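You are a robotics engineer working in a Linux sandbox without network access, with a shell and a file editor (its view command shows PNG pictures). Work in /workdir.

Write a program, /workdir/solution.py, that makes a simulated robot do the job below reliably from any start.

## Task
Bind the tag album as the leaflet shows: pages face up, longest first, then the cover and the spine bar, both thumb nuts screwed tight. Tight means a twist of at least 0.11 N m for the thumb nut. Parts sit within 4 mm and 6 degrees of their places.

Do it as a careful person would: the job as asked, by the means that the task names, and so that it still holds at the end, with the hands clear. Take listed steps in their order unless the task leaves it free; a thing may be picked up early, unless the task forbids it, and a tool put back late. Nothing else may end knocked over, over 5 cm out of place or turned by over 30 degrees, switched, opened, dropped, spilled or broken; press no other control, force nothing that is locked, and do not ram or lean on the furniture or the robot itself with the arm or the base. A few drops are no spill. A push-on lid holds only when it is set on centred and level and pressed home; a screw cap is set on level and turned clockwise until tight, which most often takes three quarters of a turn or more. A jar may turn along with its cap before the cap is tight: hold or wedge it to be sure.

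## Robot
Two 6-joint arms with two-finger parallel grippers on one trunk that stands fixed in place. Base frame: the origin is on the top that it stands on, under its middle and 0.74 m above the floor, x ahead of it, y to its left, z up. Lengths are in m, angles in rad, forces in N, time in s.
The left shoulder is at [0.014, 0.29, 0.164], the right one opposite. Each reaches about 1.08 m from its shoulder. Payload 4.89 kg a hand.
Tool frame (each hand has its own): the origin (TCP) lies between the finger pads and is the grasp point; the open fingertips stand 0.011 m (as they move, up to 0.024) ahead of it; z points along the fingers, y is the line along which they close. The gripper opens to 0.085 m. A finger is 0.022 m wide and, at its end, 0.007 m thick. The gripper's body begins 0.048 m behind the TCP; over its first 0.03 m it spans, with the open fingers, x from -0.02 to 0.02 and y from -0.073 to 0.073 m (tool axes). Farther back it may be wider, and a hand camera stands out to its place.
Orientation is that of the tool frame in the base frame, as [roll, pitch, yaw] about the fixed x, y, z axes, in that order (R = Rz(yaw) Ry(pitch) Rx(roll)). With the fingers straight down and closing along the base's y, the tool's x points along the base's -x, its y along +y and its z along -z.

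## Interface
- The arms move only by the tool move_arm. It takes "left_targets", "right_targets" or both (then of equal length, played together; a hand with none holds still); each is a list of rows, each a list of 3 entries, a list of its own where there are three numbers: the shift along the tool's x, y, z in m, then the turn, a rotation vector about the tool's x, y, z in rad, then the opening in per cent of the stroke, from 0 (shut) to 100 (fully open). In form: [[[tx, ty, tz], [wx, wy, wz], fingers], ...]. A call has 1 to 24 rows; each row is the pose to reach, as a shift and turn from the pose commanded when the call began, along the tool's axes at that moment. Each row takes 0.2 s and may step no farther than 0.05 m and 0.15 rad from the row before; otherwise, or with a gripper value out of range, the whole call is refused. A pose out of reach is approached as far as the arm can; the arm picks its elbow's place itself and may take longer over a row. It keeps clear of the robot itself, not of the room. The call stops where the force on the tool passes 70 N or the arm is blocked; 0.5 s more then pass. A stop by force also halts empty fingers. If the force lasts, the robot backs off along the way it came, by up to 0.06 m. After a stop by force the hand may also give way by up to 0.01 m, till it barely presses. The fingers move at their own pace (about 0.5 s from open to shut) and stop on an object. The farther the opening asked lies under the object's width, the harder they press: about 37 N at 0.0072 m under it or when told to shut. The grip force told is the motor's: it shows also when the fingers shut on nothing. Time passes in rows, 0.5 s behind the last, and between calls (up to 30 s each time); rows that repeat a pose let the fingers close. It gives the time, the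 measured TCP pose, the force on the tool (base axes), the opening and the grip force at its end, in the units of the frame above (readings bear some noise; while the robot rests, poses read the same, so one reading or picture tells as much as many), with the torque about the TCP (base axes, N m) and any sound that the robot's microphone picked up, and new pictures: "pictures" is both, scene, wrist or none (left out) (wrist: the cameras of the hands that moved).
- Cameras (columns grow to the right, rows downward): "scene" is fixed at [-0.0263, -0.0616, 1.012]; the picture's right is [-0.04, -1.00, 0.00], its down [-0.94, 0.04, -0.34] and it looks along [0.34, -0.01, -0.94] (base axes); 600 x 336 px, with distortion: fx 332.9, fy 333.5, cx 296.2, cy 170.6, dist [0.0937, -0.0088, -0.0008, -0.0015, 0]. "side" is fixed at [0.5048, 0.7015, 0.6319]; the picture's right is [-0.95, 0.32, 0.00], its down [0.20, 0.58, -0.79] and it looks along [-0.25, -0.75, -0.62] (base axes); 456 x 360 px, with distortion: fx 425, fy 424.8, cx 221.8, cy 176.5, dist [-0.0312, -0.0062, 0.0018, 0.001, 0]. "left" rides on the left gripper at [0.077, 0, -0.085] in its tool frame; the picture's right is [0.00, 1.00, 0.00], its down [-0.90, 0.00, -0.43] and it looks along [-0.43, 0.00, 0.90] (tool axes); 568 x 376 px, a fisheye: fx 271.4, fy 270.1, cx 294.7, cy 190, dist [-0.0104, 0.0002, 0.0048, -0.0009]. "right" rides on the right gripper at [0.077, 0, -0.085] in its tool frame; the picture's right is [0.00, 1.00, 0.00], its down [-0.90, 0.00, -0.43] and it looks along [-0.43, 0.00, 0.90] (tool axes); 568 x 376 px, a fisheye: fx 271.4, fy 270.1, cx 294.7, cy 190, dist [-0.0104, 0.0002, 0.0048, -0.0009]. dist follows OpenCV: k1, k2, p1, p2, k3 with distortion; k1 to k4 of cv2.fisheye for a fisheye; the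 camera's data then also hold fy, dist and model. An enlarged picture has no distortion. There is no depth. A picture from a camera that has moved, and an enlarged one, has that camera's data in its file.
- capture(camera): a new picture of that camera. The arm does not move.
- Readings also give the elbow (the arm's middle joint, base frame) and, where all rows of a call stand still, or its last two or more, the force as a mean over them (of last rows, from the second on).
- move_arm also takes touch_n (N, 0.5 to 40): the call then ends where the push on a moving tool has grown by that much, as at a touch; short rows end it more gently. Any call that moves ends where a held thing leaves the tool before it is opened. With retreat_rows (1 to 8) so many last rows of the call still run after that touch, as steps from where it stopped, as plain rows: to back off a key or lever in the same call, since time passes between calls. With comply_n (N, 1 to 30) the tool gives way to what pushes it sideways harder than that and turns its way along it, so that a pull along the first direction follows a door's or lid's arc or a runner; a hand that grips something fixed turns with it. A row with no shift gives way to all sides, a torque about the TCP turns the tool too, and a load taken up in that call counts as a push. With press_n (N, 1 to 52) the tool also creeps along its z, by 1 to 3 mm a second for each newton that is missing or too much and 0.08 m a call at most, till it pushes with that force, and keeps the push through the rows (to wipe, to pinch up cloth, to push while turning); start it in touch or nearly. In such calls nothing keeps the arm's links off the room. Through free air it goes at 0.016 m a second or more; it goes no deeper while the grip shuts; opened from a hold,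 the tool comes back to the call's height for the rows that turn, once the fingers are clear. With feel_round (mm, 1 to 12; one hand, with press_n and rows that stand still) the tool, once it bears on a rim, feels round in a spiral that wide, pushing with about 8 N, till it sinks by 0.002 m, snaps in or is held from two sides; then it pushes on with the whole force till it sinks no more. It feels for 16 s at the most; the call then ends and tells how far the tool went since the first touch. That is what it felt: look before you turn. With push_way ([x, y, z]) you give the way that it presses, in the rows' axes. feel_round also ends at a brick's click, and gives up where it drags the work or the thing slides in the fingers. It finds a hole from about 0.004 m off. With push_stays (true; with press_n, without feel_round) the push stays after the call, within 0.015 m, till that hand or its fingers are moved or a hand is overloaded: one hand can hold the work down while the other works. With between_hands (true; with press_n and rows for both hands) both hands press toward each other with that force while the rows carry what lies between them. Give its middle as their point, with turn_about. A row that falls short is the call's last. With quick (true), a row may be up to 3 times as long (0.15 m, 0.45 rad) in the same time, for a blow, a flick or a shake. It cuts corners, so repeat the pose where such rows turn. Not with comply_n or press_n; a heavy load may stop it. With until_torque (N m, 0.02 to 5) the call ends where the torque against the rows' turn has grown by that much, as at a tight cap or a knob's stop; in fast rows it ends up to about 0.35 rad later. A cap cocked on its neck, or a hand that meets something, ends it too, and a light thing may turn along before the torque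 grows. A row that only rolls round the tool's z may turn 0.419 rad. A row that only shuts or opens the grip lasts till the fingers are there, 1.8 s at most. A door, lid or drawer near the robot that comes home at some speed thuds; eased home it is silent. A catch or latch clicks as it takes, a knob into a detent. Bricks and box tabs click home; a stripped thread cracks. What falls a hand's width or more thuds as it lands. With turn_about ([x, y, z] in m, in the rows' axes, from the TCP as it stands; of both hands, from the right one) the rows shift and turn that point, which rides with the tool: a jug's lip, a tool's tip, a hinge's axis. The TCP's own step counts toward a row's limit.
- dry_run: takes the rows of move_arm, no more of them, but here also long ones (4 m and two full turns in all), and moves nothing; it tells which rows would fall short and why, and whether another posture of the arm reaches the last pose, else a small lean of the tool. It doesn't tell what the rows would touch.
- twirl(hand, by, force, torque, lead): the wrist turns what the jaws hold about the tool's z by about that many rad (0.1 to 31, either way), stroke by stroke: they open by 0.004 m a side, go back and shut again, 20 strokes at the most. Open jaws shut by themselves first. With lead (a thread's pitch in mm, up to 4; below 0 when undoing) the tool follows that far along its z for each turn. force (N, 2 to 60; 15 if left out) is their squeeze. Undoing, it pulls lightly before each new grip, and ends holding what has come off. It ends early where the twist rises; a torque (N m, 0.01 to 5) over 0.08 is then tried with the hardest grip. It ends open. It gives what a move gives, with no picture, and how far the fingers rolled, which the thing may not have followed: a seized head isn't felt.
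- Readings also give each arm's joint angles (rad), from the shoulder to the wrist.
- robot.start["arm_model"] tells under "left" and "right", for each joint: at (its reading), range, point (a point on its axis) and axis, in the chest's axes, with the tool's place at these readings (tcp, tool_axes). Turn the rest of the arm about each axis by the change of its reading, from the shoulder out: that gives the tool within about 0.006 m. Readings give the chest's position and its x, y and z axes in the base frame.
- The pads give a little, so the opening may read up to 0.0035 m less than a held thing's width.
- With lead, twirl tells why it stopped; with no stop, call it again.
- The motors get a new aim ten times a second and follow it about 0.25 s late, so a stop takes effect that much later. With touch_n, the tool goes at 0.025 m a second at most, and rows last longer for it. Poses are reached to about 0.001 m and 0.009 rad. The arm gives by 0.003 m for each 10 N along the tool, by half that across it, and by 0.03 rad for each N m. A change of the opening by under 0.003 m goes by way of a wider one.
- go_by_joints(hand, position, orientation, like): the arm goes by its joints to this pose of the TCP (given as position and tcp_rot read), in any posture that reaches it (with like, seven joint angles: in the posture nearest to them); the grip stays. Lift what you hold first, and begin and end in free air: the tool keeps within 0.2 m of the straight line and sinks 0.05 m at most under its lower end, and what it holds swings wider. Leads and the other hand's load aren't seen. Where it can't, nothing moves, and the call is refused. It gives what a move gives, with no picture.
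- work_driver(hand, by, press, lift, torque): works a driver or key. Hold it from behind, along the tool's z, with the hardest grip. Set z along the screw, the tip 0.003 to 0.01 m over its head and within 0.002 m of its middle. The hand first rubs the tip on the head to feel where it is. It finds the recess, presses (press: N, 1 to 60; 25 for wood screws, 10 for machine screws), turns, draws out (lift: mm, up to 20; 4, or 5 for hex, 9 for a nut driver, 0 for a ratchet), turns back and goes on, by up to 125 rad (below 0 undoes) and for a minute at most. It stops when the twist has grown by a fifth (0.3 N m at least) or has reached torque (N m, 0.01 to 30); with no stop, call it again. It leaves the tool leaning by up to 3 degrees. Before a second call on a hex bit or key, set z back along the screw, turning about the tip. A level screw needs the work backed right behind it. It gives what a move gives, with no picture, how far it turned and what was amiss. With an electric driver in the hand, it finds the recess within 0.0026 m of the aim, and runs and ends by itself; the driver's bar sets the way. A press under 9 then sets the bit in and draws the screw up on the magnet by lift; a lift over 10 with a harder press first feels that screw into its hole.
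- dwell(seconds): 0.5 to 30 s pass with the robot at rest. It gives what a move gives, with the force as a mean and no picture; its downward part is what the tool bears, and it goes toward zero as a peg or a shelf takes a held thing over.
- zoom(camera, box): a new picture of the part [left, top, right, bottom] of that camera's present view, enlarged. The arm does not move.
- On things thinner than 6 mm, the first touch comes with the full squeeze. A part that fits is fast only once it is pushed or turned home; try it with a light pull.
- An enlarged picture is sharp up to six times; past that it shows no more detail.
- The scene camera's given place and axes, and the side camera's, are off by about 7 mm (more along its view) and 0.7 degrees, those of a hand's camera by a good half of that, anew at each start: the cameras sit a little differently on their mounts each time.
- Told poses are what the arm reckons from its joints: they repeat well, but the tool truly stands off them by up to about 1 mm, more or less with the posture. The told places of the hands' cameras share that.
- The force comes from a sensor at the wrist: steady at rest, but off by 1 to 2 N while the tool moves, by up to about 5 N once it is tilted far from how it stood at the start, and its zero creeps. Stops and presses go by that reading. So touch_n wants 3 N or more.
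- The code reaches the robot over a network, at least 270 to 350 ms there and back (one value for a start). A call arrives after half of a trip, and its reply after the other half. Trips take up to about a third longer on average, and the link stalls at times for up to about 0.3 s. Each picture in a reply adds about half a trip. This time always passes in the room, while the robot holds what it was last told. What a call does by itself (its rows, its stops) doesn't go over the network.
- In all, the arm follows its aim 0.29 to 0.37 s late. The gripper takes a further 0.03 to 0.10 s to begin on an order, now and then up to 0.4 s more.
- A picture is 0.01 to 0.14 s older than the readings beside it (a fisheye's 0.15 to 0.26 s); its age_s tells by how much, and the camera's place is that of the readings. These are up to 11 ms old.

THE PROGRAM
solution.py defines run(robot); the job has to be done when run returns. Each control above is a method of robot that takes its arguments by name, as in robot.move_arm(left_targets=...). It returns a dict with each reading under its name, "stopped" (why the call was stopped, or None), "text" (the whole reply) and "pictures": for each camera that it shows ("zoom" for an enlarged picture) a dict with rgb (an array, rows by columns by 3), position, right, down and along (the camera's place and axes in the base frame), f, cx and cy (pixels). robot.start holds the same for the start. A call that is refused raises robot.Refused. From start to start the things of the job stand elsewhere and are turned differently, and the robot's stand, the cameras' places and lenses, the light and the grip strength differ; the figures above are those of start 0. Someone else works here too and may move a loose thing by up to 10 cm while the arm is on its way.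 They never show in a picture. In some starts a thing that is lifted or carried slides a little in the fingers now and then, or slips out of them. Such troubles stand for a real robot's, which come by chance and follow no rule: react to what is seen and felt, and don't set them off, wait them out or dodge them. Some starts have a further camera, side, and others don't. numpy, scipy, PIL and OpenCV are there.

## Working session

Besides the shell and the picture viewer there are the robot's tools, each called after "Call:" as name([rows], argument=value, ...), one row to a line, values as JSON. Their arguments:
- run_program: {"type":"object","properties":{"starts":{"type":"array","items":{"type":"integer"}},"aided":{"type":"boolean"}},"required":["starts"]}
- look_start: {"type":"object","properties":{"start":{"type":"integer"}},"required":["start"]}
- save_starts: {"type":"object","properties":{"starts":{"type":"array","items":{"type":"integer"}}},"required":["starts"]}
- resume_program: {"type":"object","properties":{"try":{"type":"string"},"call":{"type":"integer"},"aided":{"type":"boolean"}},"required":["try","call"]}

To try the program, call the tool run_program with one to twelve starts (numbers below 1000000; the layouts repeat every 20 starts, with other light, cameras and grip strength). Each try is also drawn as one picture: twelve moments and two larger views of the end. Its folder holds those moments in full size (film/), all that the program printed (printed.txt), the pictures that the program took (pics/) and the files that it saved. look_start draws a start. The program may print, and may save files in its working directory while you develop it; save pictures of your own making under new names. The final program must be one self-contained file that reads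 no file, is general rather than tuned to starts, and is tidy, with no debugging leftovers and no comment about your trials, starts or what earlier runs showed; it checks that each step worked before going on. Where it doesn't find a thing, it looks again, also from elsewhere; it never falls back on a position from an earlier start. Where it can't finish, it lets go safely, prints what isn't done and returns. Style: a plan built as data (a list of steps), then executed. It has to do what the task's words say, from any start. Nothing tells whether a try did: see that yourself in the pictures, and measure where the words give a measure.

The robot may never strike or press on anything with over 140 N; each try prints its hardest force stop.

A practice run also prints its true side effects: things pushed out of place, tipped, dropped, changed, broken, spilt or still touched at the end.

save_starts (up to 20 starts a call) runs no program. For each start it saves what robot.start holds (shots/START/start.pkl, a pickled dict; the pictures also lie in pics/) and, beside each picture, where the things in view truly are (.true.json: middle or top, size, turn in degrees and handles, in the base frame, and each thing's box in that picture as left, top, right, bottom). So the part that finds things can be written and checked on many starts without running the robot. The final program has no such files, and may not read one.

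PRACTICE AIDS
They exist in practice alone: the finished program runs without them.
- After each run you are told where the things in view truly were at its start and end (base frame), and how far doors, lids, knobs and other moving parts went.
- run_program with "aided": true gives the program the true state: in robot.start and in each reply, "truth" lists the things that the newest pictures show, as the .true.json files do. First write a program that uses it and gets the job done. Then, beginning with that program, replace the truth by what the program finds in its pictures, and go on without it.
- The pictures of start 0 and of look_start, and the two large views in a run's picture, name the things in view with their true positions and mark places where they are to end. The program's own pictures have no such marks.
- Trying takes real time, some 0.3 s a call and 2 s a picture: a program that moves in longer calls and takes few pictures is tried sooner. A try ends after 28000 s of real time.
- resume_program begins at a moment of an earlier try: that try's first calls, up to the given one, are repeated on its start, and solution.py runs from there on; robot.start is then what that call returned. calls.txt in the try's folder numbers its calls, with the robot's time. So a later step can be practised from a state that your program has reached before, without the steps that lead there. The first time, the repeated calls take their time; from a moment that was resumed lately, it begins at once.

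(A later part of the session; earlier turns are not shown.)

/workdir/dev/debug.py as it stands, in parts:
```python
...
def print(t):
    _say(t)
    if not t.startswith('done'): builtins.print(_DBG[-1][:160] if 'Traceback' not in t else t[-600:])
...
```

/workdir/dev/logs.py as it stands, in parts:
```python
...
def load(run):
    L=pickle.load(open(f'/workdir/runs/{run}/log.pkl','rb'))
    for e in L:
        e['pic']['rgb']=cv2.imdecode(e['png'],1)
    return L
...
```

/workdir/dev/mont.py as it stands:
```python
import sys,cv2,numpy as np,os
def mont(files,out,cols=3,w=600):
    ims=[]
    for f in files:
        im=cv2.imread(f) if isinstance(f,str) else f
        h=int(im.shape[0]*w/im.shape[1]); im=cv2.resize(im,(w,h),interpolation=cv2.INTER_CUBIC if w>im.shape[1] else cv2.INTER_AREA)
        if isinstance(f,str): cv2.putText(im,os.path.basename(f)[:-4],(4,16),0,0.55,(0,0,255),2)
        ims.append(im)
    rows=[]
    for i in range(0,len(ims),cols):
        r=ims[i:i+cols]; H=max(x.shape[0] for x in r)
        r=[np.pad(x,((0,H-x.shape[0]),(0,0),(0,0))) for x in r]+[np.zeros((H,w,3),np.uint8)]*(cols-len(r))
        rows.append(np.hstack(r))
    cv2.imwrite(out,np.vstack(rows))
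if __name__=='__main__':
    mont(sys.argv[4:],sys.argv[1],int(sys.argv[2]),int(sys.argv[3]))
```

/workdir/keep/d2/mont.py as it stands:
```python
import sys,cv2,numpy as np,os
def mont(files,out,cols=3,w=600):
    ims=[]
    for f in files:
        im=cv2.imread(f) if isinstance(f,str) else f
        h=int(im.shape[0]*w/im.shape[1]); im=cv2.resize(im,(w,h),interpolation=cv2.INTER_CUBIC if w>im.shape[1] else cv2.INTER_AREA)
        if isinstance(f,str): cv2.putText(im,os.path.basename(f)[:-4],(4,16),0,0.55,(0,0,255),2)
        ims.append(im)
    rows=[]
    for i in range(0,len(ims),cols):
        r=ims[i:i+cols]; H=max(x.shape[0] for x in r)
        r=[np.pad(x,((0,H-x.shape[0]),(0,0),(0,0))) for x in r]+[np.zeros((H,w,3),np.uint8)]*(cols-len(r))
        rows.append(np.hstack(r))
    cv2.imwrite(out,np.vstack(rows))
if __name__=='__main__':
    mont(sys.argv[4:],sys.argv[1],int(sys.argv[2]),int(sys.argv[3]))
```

Call:
run_program(starts=[13003,13111,13212,13313,13414,13515,13616,13717,13818,13919,14006,14110])

```text
start 13003: the program ran to its end; ended at 980 s after 466 calls; force stops 0; side effects: none; picture: runs/041_start13003/film.png
truly, at the start (base frame, m): album page middle [0.255, -0.12, 0.019], turned -90.0 degrees; album page middle [0.355, 0.31, 0.019], turned -90.0 degrees; album page middle [0.455, -0.12, 0.019], turned -90.0 degrees; album page middle [0.255, 0.31, 0.019], turned -90.0 degrees; album page middle [0.355, -0.12, 0.019], turned -90.0 degrees; album page middle [0.455, 0.31, 0.019], turned -90.0 degrees; album cover middle [0.44, 0.095, 0.019], turned -90.0 degrees; spine bar middle [0.245, 0.145, 0.019], turned 0.0 degrees; thumb nut middle [0.382, 0.074, 0.015], turned -52.0 degrees; thumb nut middle [0.166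, 0.039, 0.007], turned 175.0 degrees; green paper pad middle [0.635, -0.25, 0.008], turned -90.0 degrees; tag album leaflet middle [0.62, 0.095, 0.133], turned -90.0 degrees; orange paper pad middle [0.635, -0.42, 0.013], turned -89.0 degrees; tag album board middle [0.355, 0.095, 0.009], turned -90.0 degrees; album back middle [0.325, 0.095, 0.031], turned -90.0 degrees; white paper pad middle [0.635, 0.44, 0.015], turned -91.0 degrees
truly, at the end (base frame, m): album page middle [0.327, 0.101, 0.016], turned -90.0 degrees; album page middle [0.327, 0.106, 0.02], turned -90.0 degrees; album page middle [0.327, 0.111, 0.024], turned -89.0 degrees; album page middle [0.327, 0.116, 0.028], turned -89.0 degrees; album page middle [0.328, 0.121, 0.032], turned -88.0 degrees; album page middle [0.328, 0.126, 0.036], turned -88.0 degrees; album cover middle [0.327, 0.131, 0.04], turned -88.0 degrees; spine bar middle [0.326, 0.169, 0.044], turned -89.0 degrees; thumb nut middle [0.344, 0.169, 0.053], turned -99.0 degrees; thumb nut middle [0.308, 0.169, 0.053], turned 142.0 degrees; green paper pad middle [0.635, -0.25, 0.008], turned -90.0 degrees; tag album board middle [0.355, 0.095, 0.009], turned -90.0 degrees; album back middle [0.326, 0.096, 0.031], turned -90.0 degrees; tag album leaflet middle [0.62, 0.095, 0.133], turned -90.0 degrees; orange paper pad middle [0.635, -0.42, 0.013], turned -89.0 degrees
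done: make room for one hand to work
done: calibrate the right hand's camera
done: find the parts
done: measure the back with the right hand
done: calibrate the left hand's camera
done: measure the back with the left hand
done: put page 1 on the posts
done: put page 2 on the posts
done: put page 3 on the posts
done: put page 4 on the posts
done: put page 5 on the posts
done: put page 6 on the posts
done: put the cover on
done: put the spine bar on
trouble (screw the first nut tight): the nut is no longer where it was
trouble (screw the first nut tight): the part slipped out of the fingers
done: screw the first nut tight
done: screw the second nut tight
done: check the first nut again
done: take the hand away

start 13111: the program ran to its end; ended at 878 s after 382 calls; force stops 0; side effects: none; picture: runs/041_start13111/film.png
truly, at the start (base frame, m): album page middle [0.255, -0.12, 0.019], turned -90.0 degrees; album page middle [0.355, 0.31, 0.019], turned -90.0 degrees; album page middle [0.455, -0.12, 0.019], turned -90.0 degrees; album page middle [0.255, 0.31, 0.019], turned -90.0 degrees; album page middle [0.355, -0.12, 0.019], turned -90.0 degrees; album page middle [0.455, 0.31, 0.019], turned -90.0 degrees; album cover middle [0.44, 0.095, 0.019], turned -90.0 degrees; spine bar middle [0.245, 0.145, 0.019], turned 0.0 degrees; thumb nut middle [0.201, 0.014, 0.015], turned 135.0 degrees; thumb nut middle [0.478, -0.012, 0.015], turned 85.0 degrees; tag album leaflet middle [0.62, 0.095, 0.133], turned -90.0 degrees; green paper pad middle [0.635, -0.25, 0.008], turned -89.0 degrees; white paper pad middle [0.635, 0.44, 0.015], turned -91.0 degrees; orange paper pad middle [0.635, -0.42, 0.013], turned -89.0 degrees; tag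 album board middle [0.355, 0.095, 0.009], turned -90.0 degrees; album back middle [0.325, 0.095, 0.031], turned -90.0 degrees
truly, at the end (base frame, m): album page middle [0.325, 0.1, 0.016], turned -90.0 degrees; album page middle [0.326, 0.104, 0.02], turned -90.0 degrees; album page middle [0.326, 0.11, 0.024], turned -90.0 degrees; album page middle [0.326, 0.114, 0.028], turned -90.0 degrees; album page middle [0.325, 0.12, 0.032], turned -90.0 degrees; album page middle [0.326, 0.125, 0.036], turned -90.0 degrees; album cover middle [0.325, 0.13, 0.04], turned -90.0 degrees; spine bar middle [0.325, 0.167, 0.044], turned -90.0 degrees; thumb nut middle [0.344, 0.168, 0.053], turned 110.0 degrees; thumb nut middle [0.308, 0.168, 0.053], turned 34.0 degrees; green paper pad middle [0.635, -0.25, 0.008], turned -89.0 degrees; tag album board middle [0.355, 0.095, 0.009], turned -90.0 degrees; album back middle [0.325, 0.095, 0.031], turned -90.0 degrees; tag album leaflet middle [0.62, 0.095, 0.133], turned -90.0 degrees; orange paper pad middle [0.635, -0.42, 0.013], turned -89.0 degrees
done: make room for one hand to work
done: calibrate the right hand's camera
done: find the parts
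done: measure the back with the right hand
done: calibrate the left hand's camera
done: measure the back with the left hand
done: put page 1 on the posts
done: put page 2 on the posts
done: put page 3 on the posts
done: put page 4 on the posts
done: put page 5 on the posts
done: put page 6 on the posts
done: put the cover on
done: put the spine bar on
done: screw the first nut tight
done: screw the second nut tight
done: check the first nut again
done: take the hand away

start 13212: the program ran to its end; ended at 896 s after 417 calls; force stops 0; side effects: none; picture: runs/041_start13212/film.png
truly, at the start (base frame, m): album page middle [0.255, -0.12, 0.019], turned -90.0 degrees; album page middle [0.355, 0.31, 0.019], turned -90.0 degrees; album page middle [0.455, -0.12, 0.019], turned -90.0 degrees; album page middle [0.255, 0.31, 0.019], turned -90.0 degrees; album page middle [0.355, -0.12, 0.019], turned -90.0 degrees; album page middle [0.455, 0.31, 0.019], turned -90.0 degrees; album cover middle [0.44, 0.095, 0.019], turned -90.0 degrees; spine bar middle [0.245, 0.145, 0.019], turned 0.0 degrees; thumb nut middle [0.186, -0.164, 0.007], turned -58.0 degrees; thumb nut middle [0.157, 0.118, 0.007], turned -158.0 degrees; tag album leaflet middle [0.62, 0.095, 0.133], turned -90.0 degrees; tag album board middle [0.355, 0.095, 0.009], turned -90.0 degrees; green paper pad middle [0.635, -0.25, 0.008], turned -90.0 degrees; album back middle [0.325, 0.095, 0.031], turned -90.0 degrees; orange paper pad middle [0.635, -0.42, 0.013], turned -89.0 degrees; white paper pad middle [0.635, 0.44, 0.015], turned -91.0 degrees
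truly, at the end (base frame, m): album page middle [0.325, 0.1, 0.016], turned -90.0 degrees; album page middle [0.325, 0.105, 0.02], turned -90.0 degrees; album page middle [0.325, 0.11, 0.024], turned -90.0 degrees; album page middle [0.324, 0.115, 0.028], turned -90.0 degrees; album page middle [0.324, 0.12, 0.032], turned -89.0 degrees; album page middle [0.325, 0.125, 0.036], turned -89.0 degrees; album cover middle [0.324, 0.129, 0.04], turned -90.0 degrees; spine bar middle [0.324, 0.168, 0.044], turned -90.0 degrees; thumb nut middle [0.342, 0.167, 0.053], turned 8.0 degrees; thumb nut middle [0.306, 0.167, 0.053], turned 177.0 degrees; green paper pad middle [0.635, -0.25, 0.008], turned -90.0 degrees; tag album board middle [0.355, 0.095, 0.009], turned -90.0 degrees; album back middle [0.324, 0.094, 0.031], turned -90.0 degrees; tag album leaflet middle [0.62, 0.095, 0.133], turned -90.0 degrees; orange paper pad middle [0.635, -0.42, 0.013], turned -89.0 degrees
done: make room for one hand to work
done: calibrate the right hand's camera
done: find the parts
done: measure the back with the right hand
done: calibrate the left hand's camera
done: measure the back with the left hand
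done: put page 1 on the posts
done: put page 2 on the posts
done: put page 3 on the posts
done: put page 4 on the posts
done: put page 5 on the posts
done: put page 6 on the posts
done: put the cover on
done: put the spine bar on
done: screw the first nut tight
done: screw the second nut tight
done: check the first nut again
done: take the hand away

start 13313: the program ran to its end; ended at 829 s after 361 calls; force stops 0; side effects: none; picture: runs/041_start13313/film.png
truly, at the start (base frame, m): album page middle [0.255, -0.12, 0.019], turned -90.0 degrees; album page middle [0.355, 0.31, 0.019], turned -90.0 degrees; album page middle [0.455, -0.12, 0.019], turned -90.0 degrees; album page middle [0.255, 0.31, 0.019], turned -90.0 degrees; album page middle [0.355, -0.12, 0.019], turned -90.0 degrees; album page middle [0.455, 0.31, 0.019], turned -90.0 degrees; album cover middle [0.44, 0.095, 0.019], turned -90.0 degrees; spine bar middle [0.245, 0.145, 0.019], turned 0.0 degrees; thumb nut middle [0.211, 0.041, 0.015], turned -14.0 degrees; thumb nut middle [0.152, 0.031, 0.007], turned 46.0 degrees; tag album leaflet middle [0.62, 0.095, 0.133], turned -90.0 degrees; white paper pad middle [0.635, 0.44, 0.015], turned -91.0 degrees; green paper pad middle [0.635, -0.25, 0.008], turned -90.0 degrees; orange paper pad middle [0.635, -0.42, 0.013], turned -89.0 degrees; tag album board middle [0.355, 0.095, 0.009], turned -90.0 degrees; album back middle [0.325, 0.095, 0.031], turned -90.0 degrees
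truly, at the end (base frame, m): album page middle [0.325, 0.1, 0.016], turned -90.0 degrees; album page middle [0.325, 0.104, 0.02], turned -90.0 degrees; album page middle [0.325, 0.11, 0.024], turned -91.0 degrees; album page middle [0.325, 0.115, 0.028], turned -91.0 degrees; album page middle [0.326, 0.12, 0.032], turned -90.0 degrees; album page middle [0.326, 0.125, 0.036], turned -90.0 degrees; album cover middle [0.325, 0.13, 0.04], turned -90.0 degrees; spine bar middle [0.325, 0.167, 0.044], turned -90.0 degrees; thumb nut middle [0.344, 0.167, 0.053], turned -39.0 degrees; thumb nut middle [0.308, 0.168, 0.053], turned 124.0 degrees; green paper pad middle [0.635, -0.25, 0.008], turned -90.0 degrees; tag album board middle [0.355, 0.095, 0.009], turned -90.0 degrees; album back middle [0.325, 0.095, 0.031], turned -90.0 degrees; tag album leaflet middle [0.62, 0.095, 0.133], turned -90.0 degrees; orange paper pad middle [0.635, -0.42, 0.013], turned -89.0 degrees
done: make room for one hand to work
done: calibrate the right hand's camera
done: find the parts
done: measure the back with the right hand
done: calibrate the left hand's camera
done: measure the back with the left hand
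done: put page 1 on the posts
done: put page 2 on the posts
done: put page 3 on the posts
done: put page 4 on the posts
done: put page 5 on the posts
done: put page 6 on the posts
done: put the cover on
done: put the spine bar on
done: screw the first nut tight
done: screw the second nut tight
done: check the first nut again
done: take the hand away

start 13414: the program ran to its end; ended at 924 s after 419 calls; force stops 0; side effects: none; picture: runs/041_start13414/film.png
truly, at the start (base frame, m): album page middle [0.255, -0.12, 0.019], turned -90.0 degrees; album page middle [0.355, 0.31, 0.019], turned -90.0 degrees; album page middle [0.455, -0.12, 0.019], turned -90.0 degrees; album page middle [0.255, 0.31, 0.019], turned -90.0 degrees; album page middle [0.355, -0.12, 0.019], turned -90.0 degrees; album page middle [0.455, 0.31, 0.019], turned -90.0 degrees; album cover middle [0.44, 0.095, 0.019], turned -90.0 degrees; spine bar middle [0.245, 0.145, 0.019], turned 0.0 degrees; thumb nut middle [0.208, 0.131, 0.015], turned -175.0 degrees; thumb nut middle [0.223, -0.014, 0.015], turned -153.0 degrees; tag album leaflet middle [0.62, 0.095, 0.133], turned -90.0 degrees; green paper pad middle [0.635, -0.25, 0.008], turned -90.0 degrees; tag album board middle [0.355, 0.095, 0.009], turned -90.0 degrees; white paper pad middle [0.635, 0.44, 0.015], turned -91.0 degrees; album back middle [0.325, 0.095, 0.031], turned -90.0 degrees; orange paper pad middle [0.635, -0.42, 0.013], turned -89.0 degrees
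truly, at the end (base frame, m): album page middle [0.325, 0.101, 0.016], turned -90.0 degrees; album page middle [0.325, 0.106, 0.02], turned -90.0 degrees; album page middle [0.325, 0.11, 0.024], turned -91.0 degrees; album page middle [0.325, 0.115, 0.028], turned -91.0 degrees; album page middle [0.325, 0.121, 0.032], turned -90.0 degrees; album page middle [0.325, 0.126, 0.036], turned -90.0 degrees; album cover middle [0.325, 0.131, 0.04], turned -91.0 degrees; spine bar middle [0.325, 0.168, 0.044], turned -91.0 degrees; thumb nut middle [0.307, 0.169, 0.053], turned 117.0 degrees; thumb nut middle [0.343, 0.168, 0.053], turned 136.0 degrees; green paper pad middle [0.635, -0.25, 0.008], turned -90.0 degrees; tag album board middle [0.355, 0.095, 0.009], turned -90.0 degrees; album back middle [0.325, 0.096, 0.031], turned -90.0 degrees; tag album leaflet middle [0.62, 0.095, 0.133], turned -90.0 degrees; orange paper pad middle [0.635, -0.42, 0.013], turned -89.0 degrees
done: make room for one hand to work
done: calibrate the right hand's camera
done: find the parts
done: measure the back with the right hand
done: calibrate the left hand's camera
done: measure the back with the left hand
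done: put page 1 on the posts
done: put page 2 on the posts
done: put page 3 on the posts
done: put page 4 on the posts
done: put page 5 on the posts
done: put page 6 on the posts
done: put the cover on
done: put the spine bar on
trouble (screw the first nut tight): the nut is no longer where it was
done: screw the first nut tight
done: screw the second nut tight
done: check the first nut again
done: take the hand away

start 13515: the program ran to its end; ended at 986 s after 513 calls; force stops 0; side effects: none; picture: runs/041_start13515/film.png
truly, at the start (base frame, m): album page middle [0.205, -0.12, 0.019], turned -90.0 degrees; album page middle [0.305, 0.31, 0.019], turned -90.0 degrees; album page middle [0.405, -0.12, 0.019], turned -90.0 degrees; album page middle [0.205, 0.31, 0.019], turned -90.0 degrees; album page middle [0.305, -0.12, 0.019], turned -90.0 degrees; album page middle [0.405, 0.31, 0.019], turned -90.0 degrees; album cover middle [0.39, 0.095, 0.019], turned -90.0 degrees; spine bar middle [0.195, 0.145, 0.019], turned 0.0 degrees; thumb nut middle [0.131, 0.177, 0.009], turned -131.0 degrees; thumb nut middle [0.095, 0.105, 0.007], turned 31.0 degrees; green paper pad middle [0.585, -0.25, 0.008], turned -90.0 degrees; tag album leaflet middle [0.57, 0.095, 0.133], turned -90.0 degrees; orange paper pad middle [0.585, -0.42, 0.013], turned -89.0 degrees; white paper pad middle [0.585, 0.44, 0.015], turned -91.0 degrees; tag album board middle [0.305, 0.095, 0.009], turned -90.0 degrees; album back middle [0.275, 0.095, 0.031], turned -90.0 degrees
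truly, at the end (base frame, m): album page middle [0.275, 0.1, 0.016], turned -91.0 degrees; album page middle [0.274, 0.106, 0.02], turned -90.0 degrees; album page middle [0.275, 0.111, 0.024], turned -90.0 degrees; album page middle [0.274, 0.115, 0.028], turned -91.0 degrees; album page middle [0.274, 0.121, 0.032], turned -91.0 degrees; album page middle [0.274, 0.126, 0.036], turned -91.0 degrees; album cover middle [0.274, 0.131, 0.04], turned -91.0 degrees; spine bar middle [0.275, 0.169, 0.044], turned -91.0 degrees; thumb nut middle [0.257, 0.169, 0.053], turned 42.0 degrees; thumb nut middle [0.293, 0.168, 0.053], turned -15.0 degrees; green paper pad middle [0.585, -0.25, 0.008], turned -90.0 degrees; tag album leaflet middle [0.57, 0.095, 0.133], turned -90.0 degrees; orange paper pad middle [0.585, -0.42, 0.013], turned -89.0 degrees; tag album board middle [0.305, 0.095, 0.009], turned -90.0 degrees; album back middle [0.275, 0.095, 0.031], turned -90.0 degrees
done: make room for one hand to work
done: calibrate the right hand's camera
done: find the parts
done: measure the back with the right hand
done: calibrate the left hand's camera
done: measure the back with the left hand
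done: put page 1 on the posts
done: put page 2 on the posts
done: put page 3 on the posts
done: put page 4 on the posts
done: put page 5 on the posts
done: put page 6 on the posts
done: put the cover on
done: put the spine bar on
done: screw the first nut tight
trouble (screw the second nut tight): the part slipped out of the fingers
done: screw the second nut tight
done: check the first nut again
done: take the hand away

start 13616: the program ran to its end; ended at 824 s after 370 calls; force stops 0; side effects: none; picture: runs/041_start13616/film.png
truly, at the start (base frame, m): album page middle [0.255, -0.12, 0.019], turned -90.0 degrees; album page middle [0.355, 0.31, 0.019], turned -90.0 degrees; album page middle [0.455, -0.12, 0.019], turned -90.0 degrees; album page middle [0.255, 0.31, 0.019], turned -90.0 degrees; album page middle [0.355, -0.12, 0.019], turned -90.0 degrees; album page middle [0.455, 0.31, 0.019], turned -90.0 degrees; album cover middle [0.44, 0.095, 0.019], turned -90.0 degrees; spine bar middle [0.245, 0.145, 0.019], turned 0.0 degrees; thumb nut middle [0.377, -0.215, 0.015], turned 97.0 degrees; thumb nut middle [0.199, 0.327, 0.015], turned 152.0 degrees; tag album leaflet middle [0.62, 0.095, 0.133], turned -90.0 degrees; orange paper pad middle [0.635, -0.42, 0.013], turned -89.0 degrees; green paper pad middle [0.635, -0.25, 0.008], turned -89.0 degrees; white paper pad middle [0.635, 0.44, 0.015], turned -91.0 degrees; tag album board middle [0.355, 0.095, 0.009], turned -90.0 degrees; album back middle [0.325, 0.095, 0.031], turned -90.0 degrees
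truly, at the end (base frame, m): album page middle [0.326, 0.1, 0.016], turned -90.0 degrees; album page middle [0.325, 0.104, 0.02], turned -90.0 degrees; album page middle [0.325, 0.11, 0.024], turned -90.0 degrees; album page middle [0.325, 0.115, 0.028], turned -90.0 degrees; album page middle [0.324, 0.12, 0.032], turned -91.0 degrees; album page middle [0.325, 0.125, 0.036], turned -90.0 degrees; album cover middle [0.324, 0.13, 0.04], turned -91.0 degrees; spine bar middle [0.325, 0.168, 0.044], turned -90.0 degrees; thumb nut middle [0.343, 0.168, 0.053], turned 121.0 degrees; thumb nut middle [0.307, 0.168, 0.053], turned 101.0 degrees; green paper pad middle [0.635, -0.25, 0.008], turned -89.0 degrees; tag album board middle [0.355, 0.095, 0.009], turned -90.0 degrees; album back middle [0.325, 0.095, 0.031], turned -90.0 degrees; tag album leaflet middle [0.62, 0.095, 0.133], turned -90.0 degrees; orange paper pad middle [0.635, -0.42, 0.013], turned -89.0 degrees
done: make room for one hand to work
done: calibrate the right hand's camera
done: find the parts
done: measure the back with the right hand
done: calibrate the left hand's camera
done: measure the back with the left hand
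done: put page 1 on the posts
done: put page 2 on the posts
done: put page 3 on the posts
done: put page 4 on the posts
done: put page 5 on the posts
done: put page 6 on the posts
done: put the cover on
done: put the spine bar on
done: screw the first nut tight
done: screw the second nut tight
done: check the first nut again
done: take the hand away

start 13717: the program ran to its end; ended at 1015 s after 472 calls; force stops 0; side effects: none; picture: runs/041_start13717/film.png
truly, at the start (base frame, m): album page middle [0.255, -0.22, 0.019], turned -90.0 degrees; album page middle [0.355, 0.21, 0.019], turned -90.0 degrees; album page middle [0.455, -0.22, 0.019], turned -90.0 degrees; album page middle [0.255, 0.21, 0.019], turned -90.0 degrees; album page middle [0.355, -0.22, 0.019], turned -90.0 degrees; album page middle [0.455, 0.21, 0.019], turned -90.0 degrees; album cover middle [0.44, -0.005, 0.019], turned -90.0 degrees; spine bar middle [0.245, 0.045, 0.019], turned 0.0 degrees; thumb nut middle [0.096, -0.005, 0.007], turned -20.0 degrees; thumb nut middle [0.087, 0.062, 0.007], turned -108.0 degrees; tag album leaflet middle [0.62, -0.005, 0.133], turned -90.0 degrees; orange paper pad middle [0.635, -0.52, 0.013], turned -89.0 degrees; tag album board middle [0.355, -0.005, 0.009], turned -90.0 degrees; green paper pad middle [0.635, -0.35, 0.008], turned -89.0 degrees; album back middle [0.325, -0.005, 0.031], turned -90.0 degrees; white paper pad middle [0.635, 0.34, 0.015], turned -91.0 degrees
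truly, at the end (base frame, m): album page middle [0.326, 0.001, 0.016], turned -90.0 degrees; album page middle [0.326, 0.006, 0.02], turned -90.0 degrees; album page middle [0.325, 0.011, 0.024], turned -90.0 degrees; album page middle [0.325, 0.016, 0.028], turned -90.0 degrees; album page middle [0.326, 0.021, 0.032], turned -90.0 degrees; album page middle [0.325, 0.026, 0.036], turned -90.0 degrees; album cover middle [0.325, 0.031, 0.04], turned -90.0 degrees; spine bar middle [0.325, 0.069, 0.044], turned 90.0 degrees; thumb nut middle [0.343, 0.069, 0.053], turned -128.0 degrees; thumb nut middle [0.307, 0.069, 0.053], turned 157.0 degrees; tag album board middle [0.355, -0.005, 0.009], turned -90.0 degrees; album back middle [0.325, -0.004, 0.031], turned -90.0 degrees; tag album leaflet middle [0.62, -0.005, 0.133], turned -90.0 degrees; green paper pad middle [0.635, -0.35, 0.008], turned -89.0 degrees
done: make room for one hand to work
done: calibrate the right hand's camera
done: find the parts
done: measure the back with the right hand
done: calibrate the left hand's camera
done: measure the back with the left hand
done: put page 1 on the posts
done: put page 2 on the posts
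done: put page 3 on the posts
done: put page 4 on the posts
done: put page 5 on the posts
done: put page 6 on the posts
done: put the cover on
done: put the spine bar on
done: screw the first nut tight
done: screw the second nut tight
done: check the first nut again
done: take the hand away

start 13818: the program ran to its end; ended at 881 s after 384 calls; force stops 0; side effects: none; picture: runs/041_start13818/film.png
truly, at the start (base frame, m): album page middle [0.255, -0.12, 0.019], turned -90.0 degrees; album page middle [0.355, 0.31, 0.019], turned -90.0 degrees; album page middle [0.455, -0.12, 0.019], turned -90.0 degrees; album page middle [0.255, 0.31, 0.019], turned -90.0 degrees; album page middle [0.355, -0.12, 0.019], turned -90.0 degrees; album page middle [0.455, 0.31, 0.019], turned -90.0 degrees; album cover middle [0.44, 0.095, 0.019], turned -90.0 degrees; spine bar middle [0.245, 0.145, 0.019], turned 0.0 degrees; thumb nut middle [0.266, 0.046, 0.015], turned 86.0 degrees; thumb nut middle [0.248, 0.199, 0.015], turned -5.0 degrees; tag album leaflet middle [0.62, 0.095, 0.133], turned -90.0 degrees; green paper pad middle [0.635, -0.25, 0.008], turned -90.0 degrees; tag album board middle [0.355, 0.095, 0.009], turned -90.0 degrees; album back middle [0.325, 0.095, 0.031], turned -90.0 degrees; orange paper pad middle [0.635, -0.42, 0.013], turned -89.0 degrees; white paper pad middle [0.635, 0.44, 0.015], turned -91.0 degrees
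truly, at the end (base frame, m): album page middle [0.326, 0.099, 0.016], turned -90.0 degrees; album page middle [0.325, 0.104, 0.02], turned -90.0 degrees; album page middle [0.325, 0.11, 0.024], turned -91.0 degrees; album page middle [0.325, 0.115, 0.028], turned -91.0 degrees; album page middle [0.325, 0.12, 0.032], turned -91.0 degrees; album page middle [0.325, 0.125, 0.036], turned -91.0 degrees; album cover middle [0.325, 0.129, 0.04], turned -91.0 degrees; spine bar middle [0.325, 0.167, 0.044], turned -91.0 degrees; thumb nut middle [0.344, 0.167, 0.053], turned -87.0 degrees; thumb nut middle [0.308, 0.168, 0.053], turned -37.0 degrees; green paper pad middle [0.635, -0.25, 0.008], turned -90.0 degrees; tag album board middle [0.355, 0.095, 0.009], turned -90.0 degrees; album back middle [0.325, 0.094, 0.031], turned -90.0 degrees; tag album leaflet middle [0.62, 0.095, 0.133], turned -90.0 degrees; orange paper pad middle [0.635, -0.42, 0.013], turned -89.0 degrees
done: make room for one hand to work
done: calibrate the right hand's camera
done: find the parts
done: measure the back with the right hand
done: calibrate the left hand's camera
done: measure the back with the left hand
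done: put page 1 on the posts
done: put page 2 on the posts
done: put page 3 on the posts
done: put page 4 on the posts
done: put page 5 on the posts
done: put page 6 on the posts
done: put the cover on
done: put the spine bar on
done: screw the first nut tight
done: screw the second nut tight
done: check the first nut again
done: take the hand away

start 13919: the program ran to its end; ended at 916 s after 391 calls; force stops 0; side effects: none; picture: runs/041_start13919/film.png
truly, at the start (base frame, m): album page middle [0.255, -0.12, 0.019], turned -90.0 degrees; album page middle [0.355, 0.31, 0.019], turned -90.0 degrees; album page middle [0.455, -0.12, 0.019], turned -90.0 degrees; album page middle [0.255, 0.31, 0.019], turned -90.0 degrees; album page middle [0.355, -0.12, 0.019], turned -90.0 degrees; album page middle [0.455, 0.31, 0.019], turned -90.0 degrees; album cover middle [0.44, 0.095, 0.019], turned -90.0 degrees; spine bar middle [0.245, 0.145, 0.019], turned 0.0 degrees; thumb nut middle [0.349, -0.025, 0.015], turned 127.0 degrees; thumb nut middle [0.207, -0.009, 0.015], turned 91.0 degrees; green paper pad middle [0.635, -0.25, 0.008], turned -90.0 degrees; tag album leaflet middle [0.62, 0.095, 0.133], turned -90.0 degrees; orange paper pad middle [0.635, -0.42, 0.013], turned -89.0 degrees; tag album board middle [0.355, 0.095, 0.009], turned -90.0 degrees; album back middle [0.325, 0.095, 0.031], turned -90.0 degrees; white paper pad middle [0.635, 0.44, 0.015], turned -91.0 degrees
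truly, at the end (base frame, m): album page middle [0.324, 0.101, 0.016], turned -90.0 degrees; album page middle [0.325, 0.106, 0.02], turned -90.0 degrees; album page middle [0.325, 0.111, 0.024], turned -90.0 degrees; album page middle [0.325, 0.116, 0.028], turned -90.0 degrees; album page middle [0.325, 0.121, 0.032], turned -90.0 degrees; album page middle [0.325, 0.126, 0.036], turned -91.0 degrees; album cover middle [0.324, 0.131, 0.04], turned -91.0 degrees; spine bar middle [0.325, 0.168, 0.044], turned -91.0 degrees; thumb nut middle [0.343, 0.168, 0.053], turned 112.0 degrees; thumb nut middle [0.307, 0.169, 0.053], turned 61.0 degrees; green paper pad middle [0.635, -0.25, 0.008], turned -90.0 degrees; tag album board middle [0.355, 0.095, 0.009], turned -90.0 degrees; album back middle [0.325, 0.096, 0.031], turned -90.0 degrees; tag album leaflet middle [0.62, 0.095, 0.133], turned -90.0 degrees; orange paper pad middle [0.635, -0.42, 0.013], turned -89.0 degrees
done: make room for one hand to work
done: calibrate the right hand's camera
done: find the parts
done: measure the back with the right hand
done: calibrate the left hand's camera
done: measure the back with the left hand
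done: put page 1 on the posts
done: put page 2 on the posts
done: put page 3 on the posts
done: put page 4 on the posts
done: put page 5 on the posts
done: put page 6 on the posts
done: put the cover on
done: put the spine bar on
done: screw the first nut tight
done: screw the second nut tight
done: check the first nut again
done: take the hand away

start 14006: the program ran to its end; ended at 875 s after 377 calls; force stops 0; side effects: none; picture: runs/041_start14006/film.png
truly, at the start (base frame, m): album page middle [0.255, -0.12, 0.019], turned -90.0 degrees; album page middle [0.355, 0.31, 0.019], turned -90.0 degrees; album page middle [0.455, -0.12, 0.019], turned -90.0 degrees; album page middle [0.255, 0.31, 0.019], turned -90.0 degrees; album page middle [0.355, -0.12, 0.019], turned -90.0 degrees; album page middle [0.455, 0.31, 0.019], turned -90.0 degrees; album cover middle [0.44, 0.095, 0.019], turned -90.0 degrees; spine bar middle [0.245, 0.145, 0.019], turned 0.0 degrees; thumb nut middle [0.156, 0.169, 0.007], turned -85.0 degrees; thumb nut middle [0.185, -0.011, 0.01], turned -40.0 degrees; tag album leaflet middle [0.62, 0.095, 0.133], turned -90.0 degrees; tag album board middle [0.355, 0.095, 0.009], turned -90.0 degrees; green paper pad middle [0.635, -0.25, 0.008], turned -90.0 degrees; album back middle [0.325, 0.095, 0.031], turned -90.0 degrees; orange paper pad middle [0.635, -0.42, 0.013], turned -89.0 degrees; white paper pad middle [0.635, 0.44, 0.015], turned -91.0 degrees
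truly, at the end (base frame, m): album page middle [0.325, 0.1, 0.016], turned -90.0 degrees; album page middle [0.325, 0.105, 0.02], turned -90.0 degrees; album page middle [0.325, 0.11, 0.024], turned -90.0 degrees; album page middle [0.325, 0.116, 0.028], turned -90.0 degrees; album page middle [0.324, 0.121, 0.032], turned -91.0 degrees; album page middle [0.324, 0.125, 0.036], turned -90.0 degrees; album cover middle [0.324, 0.13, 0.04], turned -90.0 degrees; spine bar middle [0.324, 0.168, 0.044], turned -90.0 degrees; thumb nut middle [0.307, 0.168, 0.053], turned -124.0 degrees; thumb nut middle [0.343, 0.168, 0.053], turned 56.0 degrees; green paper pad middle [0.635, -0.25, 0.008], turned -90.0 degrees; tag album board middle [0.355, 0.095, 0.009], turned -90.0 degrees; album back middle [0.325, 0.095, 0.031], turned -90.0 degrees; tag album leaflet middle [0.62, 0.095, 0.133], turned -90.0 degrees; orange paper pad middle [0.635, -0.42, 0.013], turned -89.0 degrees
done: make room for one hand to work
done: calibrate the right hand's camera
done: find the parts
done: measure the back with the right hand
done: calibrate the left hand's camera
done: measure the back with the left hand
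done: put page 1 on the posts
done: put page 2 on the posts
done: put page 3 on the posts
done: put page 4 on the posts
done: put page 5 on the posts
done: put page 6 on the posts
done: put the cover on
done: put the spine bar on
done: screw the first nut tight
done: screw the second nut tight
done: check the first nut again
done: take the hand away

start 14110: the program ran to its end; ended at 909 s after 417 calls; force stops 0; side effects: none; picture: runs/041_start14110/film.png
truly, at the start (base frame, m): album page middle [0.255, -0.12, 0.019], turned -90.0 degrees; album page middle [0.355, 0.31, 0.019], turned -90.0 degrees; album page middle [0.455, -0.12, 0.019], turned -90.0 degrees; album page middle [0.255, 0.31, 0.019], turned -90.0 degrees; album page middle [0.355, -0.12, 0.019], turned -90.0 degrees; album page middle [0.455, 0.31, 0.019], turned -90.0 degrees; album cover middle [0.44, 0.095, 0.019], turned -90.0 degrees; spine bar middle [0.245, 0.145, 0.019], turned 0.0 degrees; thumb nut middle [0.444, 0.225, 0.015], turned -48.0 degrees; thumb nut middle [0.182, 0.174, 0.009], turned -95.0 degrees; tag album leaflet middle [0.62, 0.095, 0.133], turned -90.0 degrees; orange paper pad middle [0.635, -0.42, 0.013], turned -89.0 degrees; green paper pad middle [0.635, -0.25, 0.008], turned -89.0 degrees; tag album board middle [0.355, 0.095, 0.009], turned -90.0 degrees; album back middle [0.325, 0.095, 0.031], turned -90.0 degrees; white paper pad middle [0.635, 0.44, 0.015], turned -91.0 degrees
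truly, at the end (base frame, m): album page middle [0.325, 0.101, 0.016], turned -90.0 degrees; album page middle [0.325, 0.106, 0.02], turned -90.0 degrees; album page middle [0.324, 0.111, 0.024], turned -90.0 degrees; album page middle [0.325, 0.116, 0.028], turned -90.0 degrees; album page middle [0.325, 0.121, 0.032], turned -90.0 degrees; album page middle [0.325, 0.125, 0.036], turned -90.0 degrees; album cover middle [0.325, 0.131, 0.04], turned -90.0 degrees; spine bar middle [0.325, 0.169, 0.044], turned -90.0 degrees; thumb nut middle [0.343, 0.169, 0.053], turned -96.0 degrees; thumb nut middle [0.307, 0.169, 0.053], turned 138.0 degrees; green paper pad middle [0.635, -0.25, 0.008], turned -89.0 degrees; tag album board middle [0.355, 0.095, 0.009], turned -90.0 degrees; album back middle [0.325, 0.096, 0.031], turned -90.0 degrees; tag album leaflet middle [0.62, 0.095, 0.133], turned -90.0 degrees; orange paper pad middle [0.635, -0.42, 0.013], turned -89.0 degrees
done: make room for one hand to work
done: calibrate the right hand's camera
done: find the parts
done: measure the back with the right hand
done: calibrate the left hand's camera
done: measure the back with the left hand
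done: put page 1 on the posts
done: put page 2 on the posts
done: put page 3 on the posts
done: put page 4 on the posts
done: put page 5 on the posts
done: put page 6 on the posts
done: put the cover on
done: put the spine bar on
done: screw the first nut tight
done: screw the second nut tight
done: check the first nut again
done: take the hand away
```

```bash
cd /workdir && python3 - <<'EOF'
import json,glob
f=sorted(glob.glob('shots/17/**/*.true.json',recursive=True))
print(f)
for t in json.load(open(f[0])) if isinstance(json.load(open(f[0])),list) else json.load(open(f[0])).get('things',[]):
    if 'bar' in t['name'] or 'cover' in t['name']: print(t)
EOF
ls runs/041_start13717/pics | grep png | tail -4; ls runs/041_start13818/pics | grep png | tail -4; grep -h -A8 "done: put the cover on" runs/03[26]_start*/dbg.txt | grep "grip tcp" | cut -c1-90; grep -l "" runs/0[23]*_start*[13579]7/dbg.txt
```

```text
['shots/17/pics/000_left.true.json', 'shots/17/pics/000_right.true.json', 'shots/17/pics/000_scene.true.json', 'shots/17/pics/000_side.true.json']
{'name': 'album cover', 'centre': [0.44, -0.005, 0.019], 'size': [0.1, 0.056, 0.004], 'yaw': -90.0, 'tilt': 0, 'foot_top_z': [0.017, 0.021], 'box': [205, 26, 284, 70]}
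{'name': 'spine bar', 'centre': [0.245, 0.045, 0.019], 'size': [0.02, 0.056, 0.004], 'yaw': 0.0, 'tilt': 0, 'foot_top_z': [0.017, 0.021], 'box': [264, -83, 306, -71]}
476_zoom.png
498_zoom.png
499_zoom.png
500_zoom.png
407_zoom.png
419_zoom.png
420_zoom.png
421_zoom.png
[401s #250] grip tcp [196.6  94.6  28.9] hd -179.5 tilt 179.1 w 0.0561 F 29.6 held [ 0.3 -
[333s #218] grip tcp [246.1 145.   30. ] hd -179.3 tilt 178.7 w 0.056 F 23.3 held [ 0.4 -0
[342s #219] grip tcp [244.8 143.9  29.2] hd 180.0 tilt 178.8 w 0.056 F 44.1 held [ 0.3 -0.
[350s #220] grip tcp [195.4  95.7  29.6] hd -179.6 tilt 178.9 w 0.056 F 23.5 held [-0.   0
[316s #211] grip tcp [245.1 144.2  29.3] hd -179.5 tilt 179.0 w 0.0561 F 23.6 held [-0.2 -
[336s #218] grip tcp [245.2 144.4  28. ] hd -179.3 tilt 179.2 w 0.056 F 40.8 held [ 0.3 -0
[324s #211] grip tcp [194.  144.1  28.8] hd -179.9 tilt 178.7 w 0.0561 F 14.4 held [-0.3  
[345s #221] grip tcp [244.7  46.2  30.7] hd 0.1 tilt 179.1 w 0.056 F 28.1 held [-0.2  0.5 
[334s #219] grip tcp [196.8 145.4  29.1] hd 179.9 tilt 179.0 w 0.0556 F 26.4 held [-0.  -0
[341s #224] grip tcp [195.3 145.7  29. ] hd -180.0 tilt 178.8 w 0.0559 F 33.2 held [-0.3 -
[338s #215] grip tcp [245.9 144.2  29.2] hd 179.9 tilt 179.0 w 0.056 F 21.9 held [ 0.4 -0.
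[330s #215] grip tcp [244.8 146.2  29.3] hd 179.8 tilt 179.4 w 0.0559 F 34.4 held [-0.2  0
[362s #222] grip tcp [196.5 144.8  28.8] hd 179.5 tilt 178.8 w 0.0559 F 36.2 held [ 0.5 -0
[340s #215] grip tcp [196.2 144.4  29.6] hd -179.5 tilt 178.3 w 0.056 F 23.4 held [ 0.6 -0
[328s #216] grip tcp [196.3 144.8  29.2] hd -179.7 tilt 179.3 w 0.056 F 20.8 held [-0.1 -0
[368s #231] grip tcp [195.7 145.4  30.2] hd 179.8 tilt 179.1 w 0.0561 F 22.5 held [-0.3 -0
runs/025_start57/dbg.txt
runs/032_start6017/dbg.txt
```

```bash
cd /workdir && ls runs/041_start13717/pics | grep png | sed -n 46,66p | tr '\n' ' '; A=$(ls runs/041_start13717/pics/*.png | sed -n 52,59p); B=$(ls runs/041_start13818/pics/*.png | sed -n 46,53p); python3 dev/mont.py /tmp/m.png 4 420 $A $B
```

```text
200_zoom.png 206_zoom.png 210_zoom.png 219_zoom.png 225_zoom.png 228_zoom.png 237_zoom.png 244_zoom.png 247_zoom.png 256_zoom.png 262_zoom.png 271_zoom.png 272_zoom.png 275_zoom.png 276_zoom.png 280_zoom.png 294_zoom.png 295_zoom.png 299_zoom.png 300_zoom.png 303_zoom.png 
```

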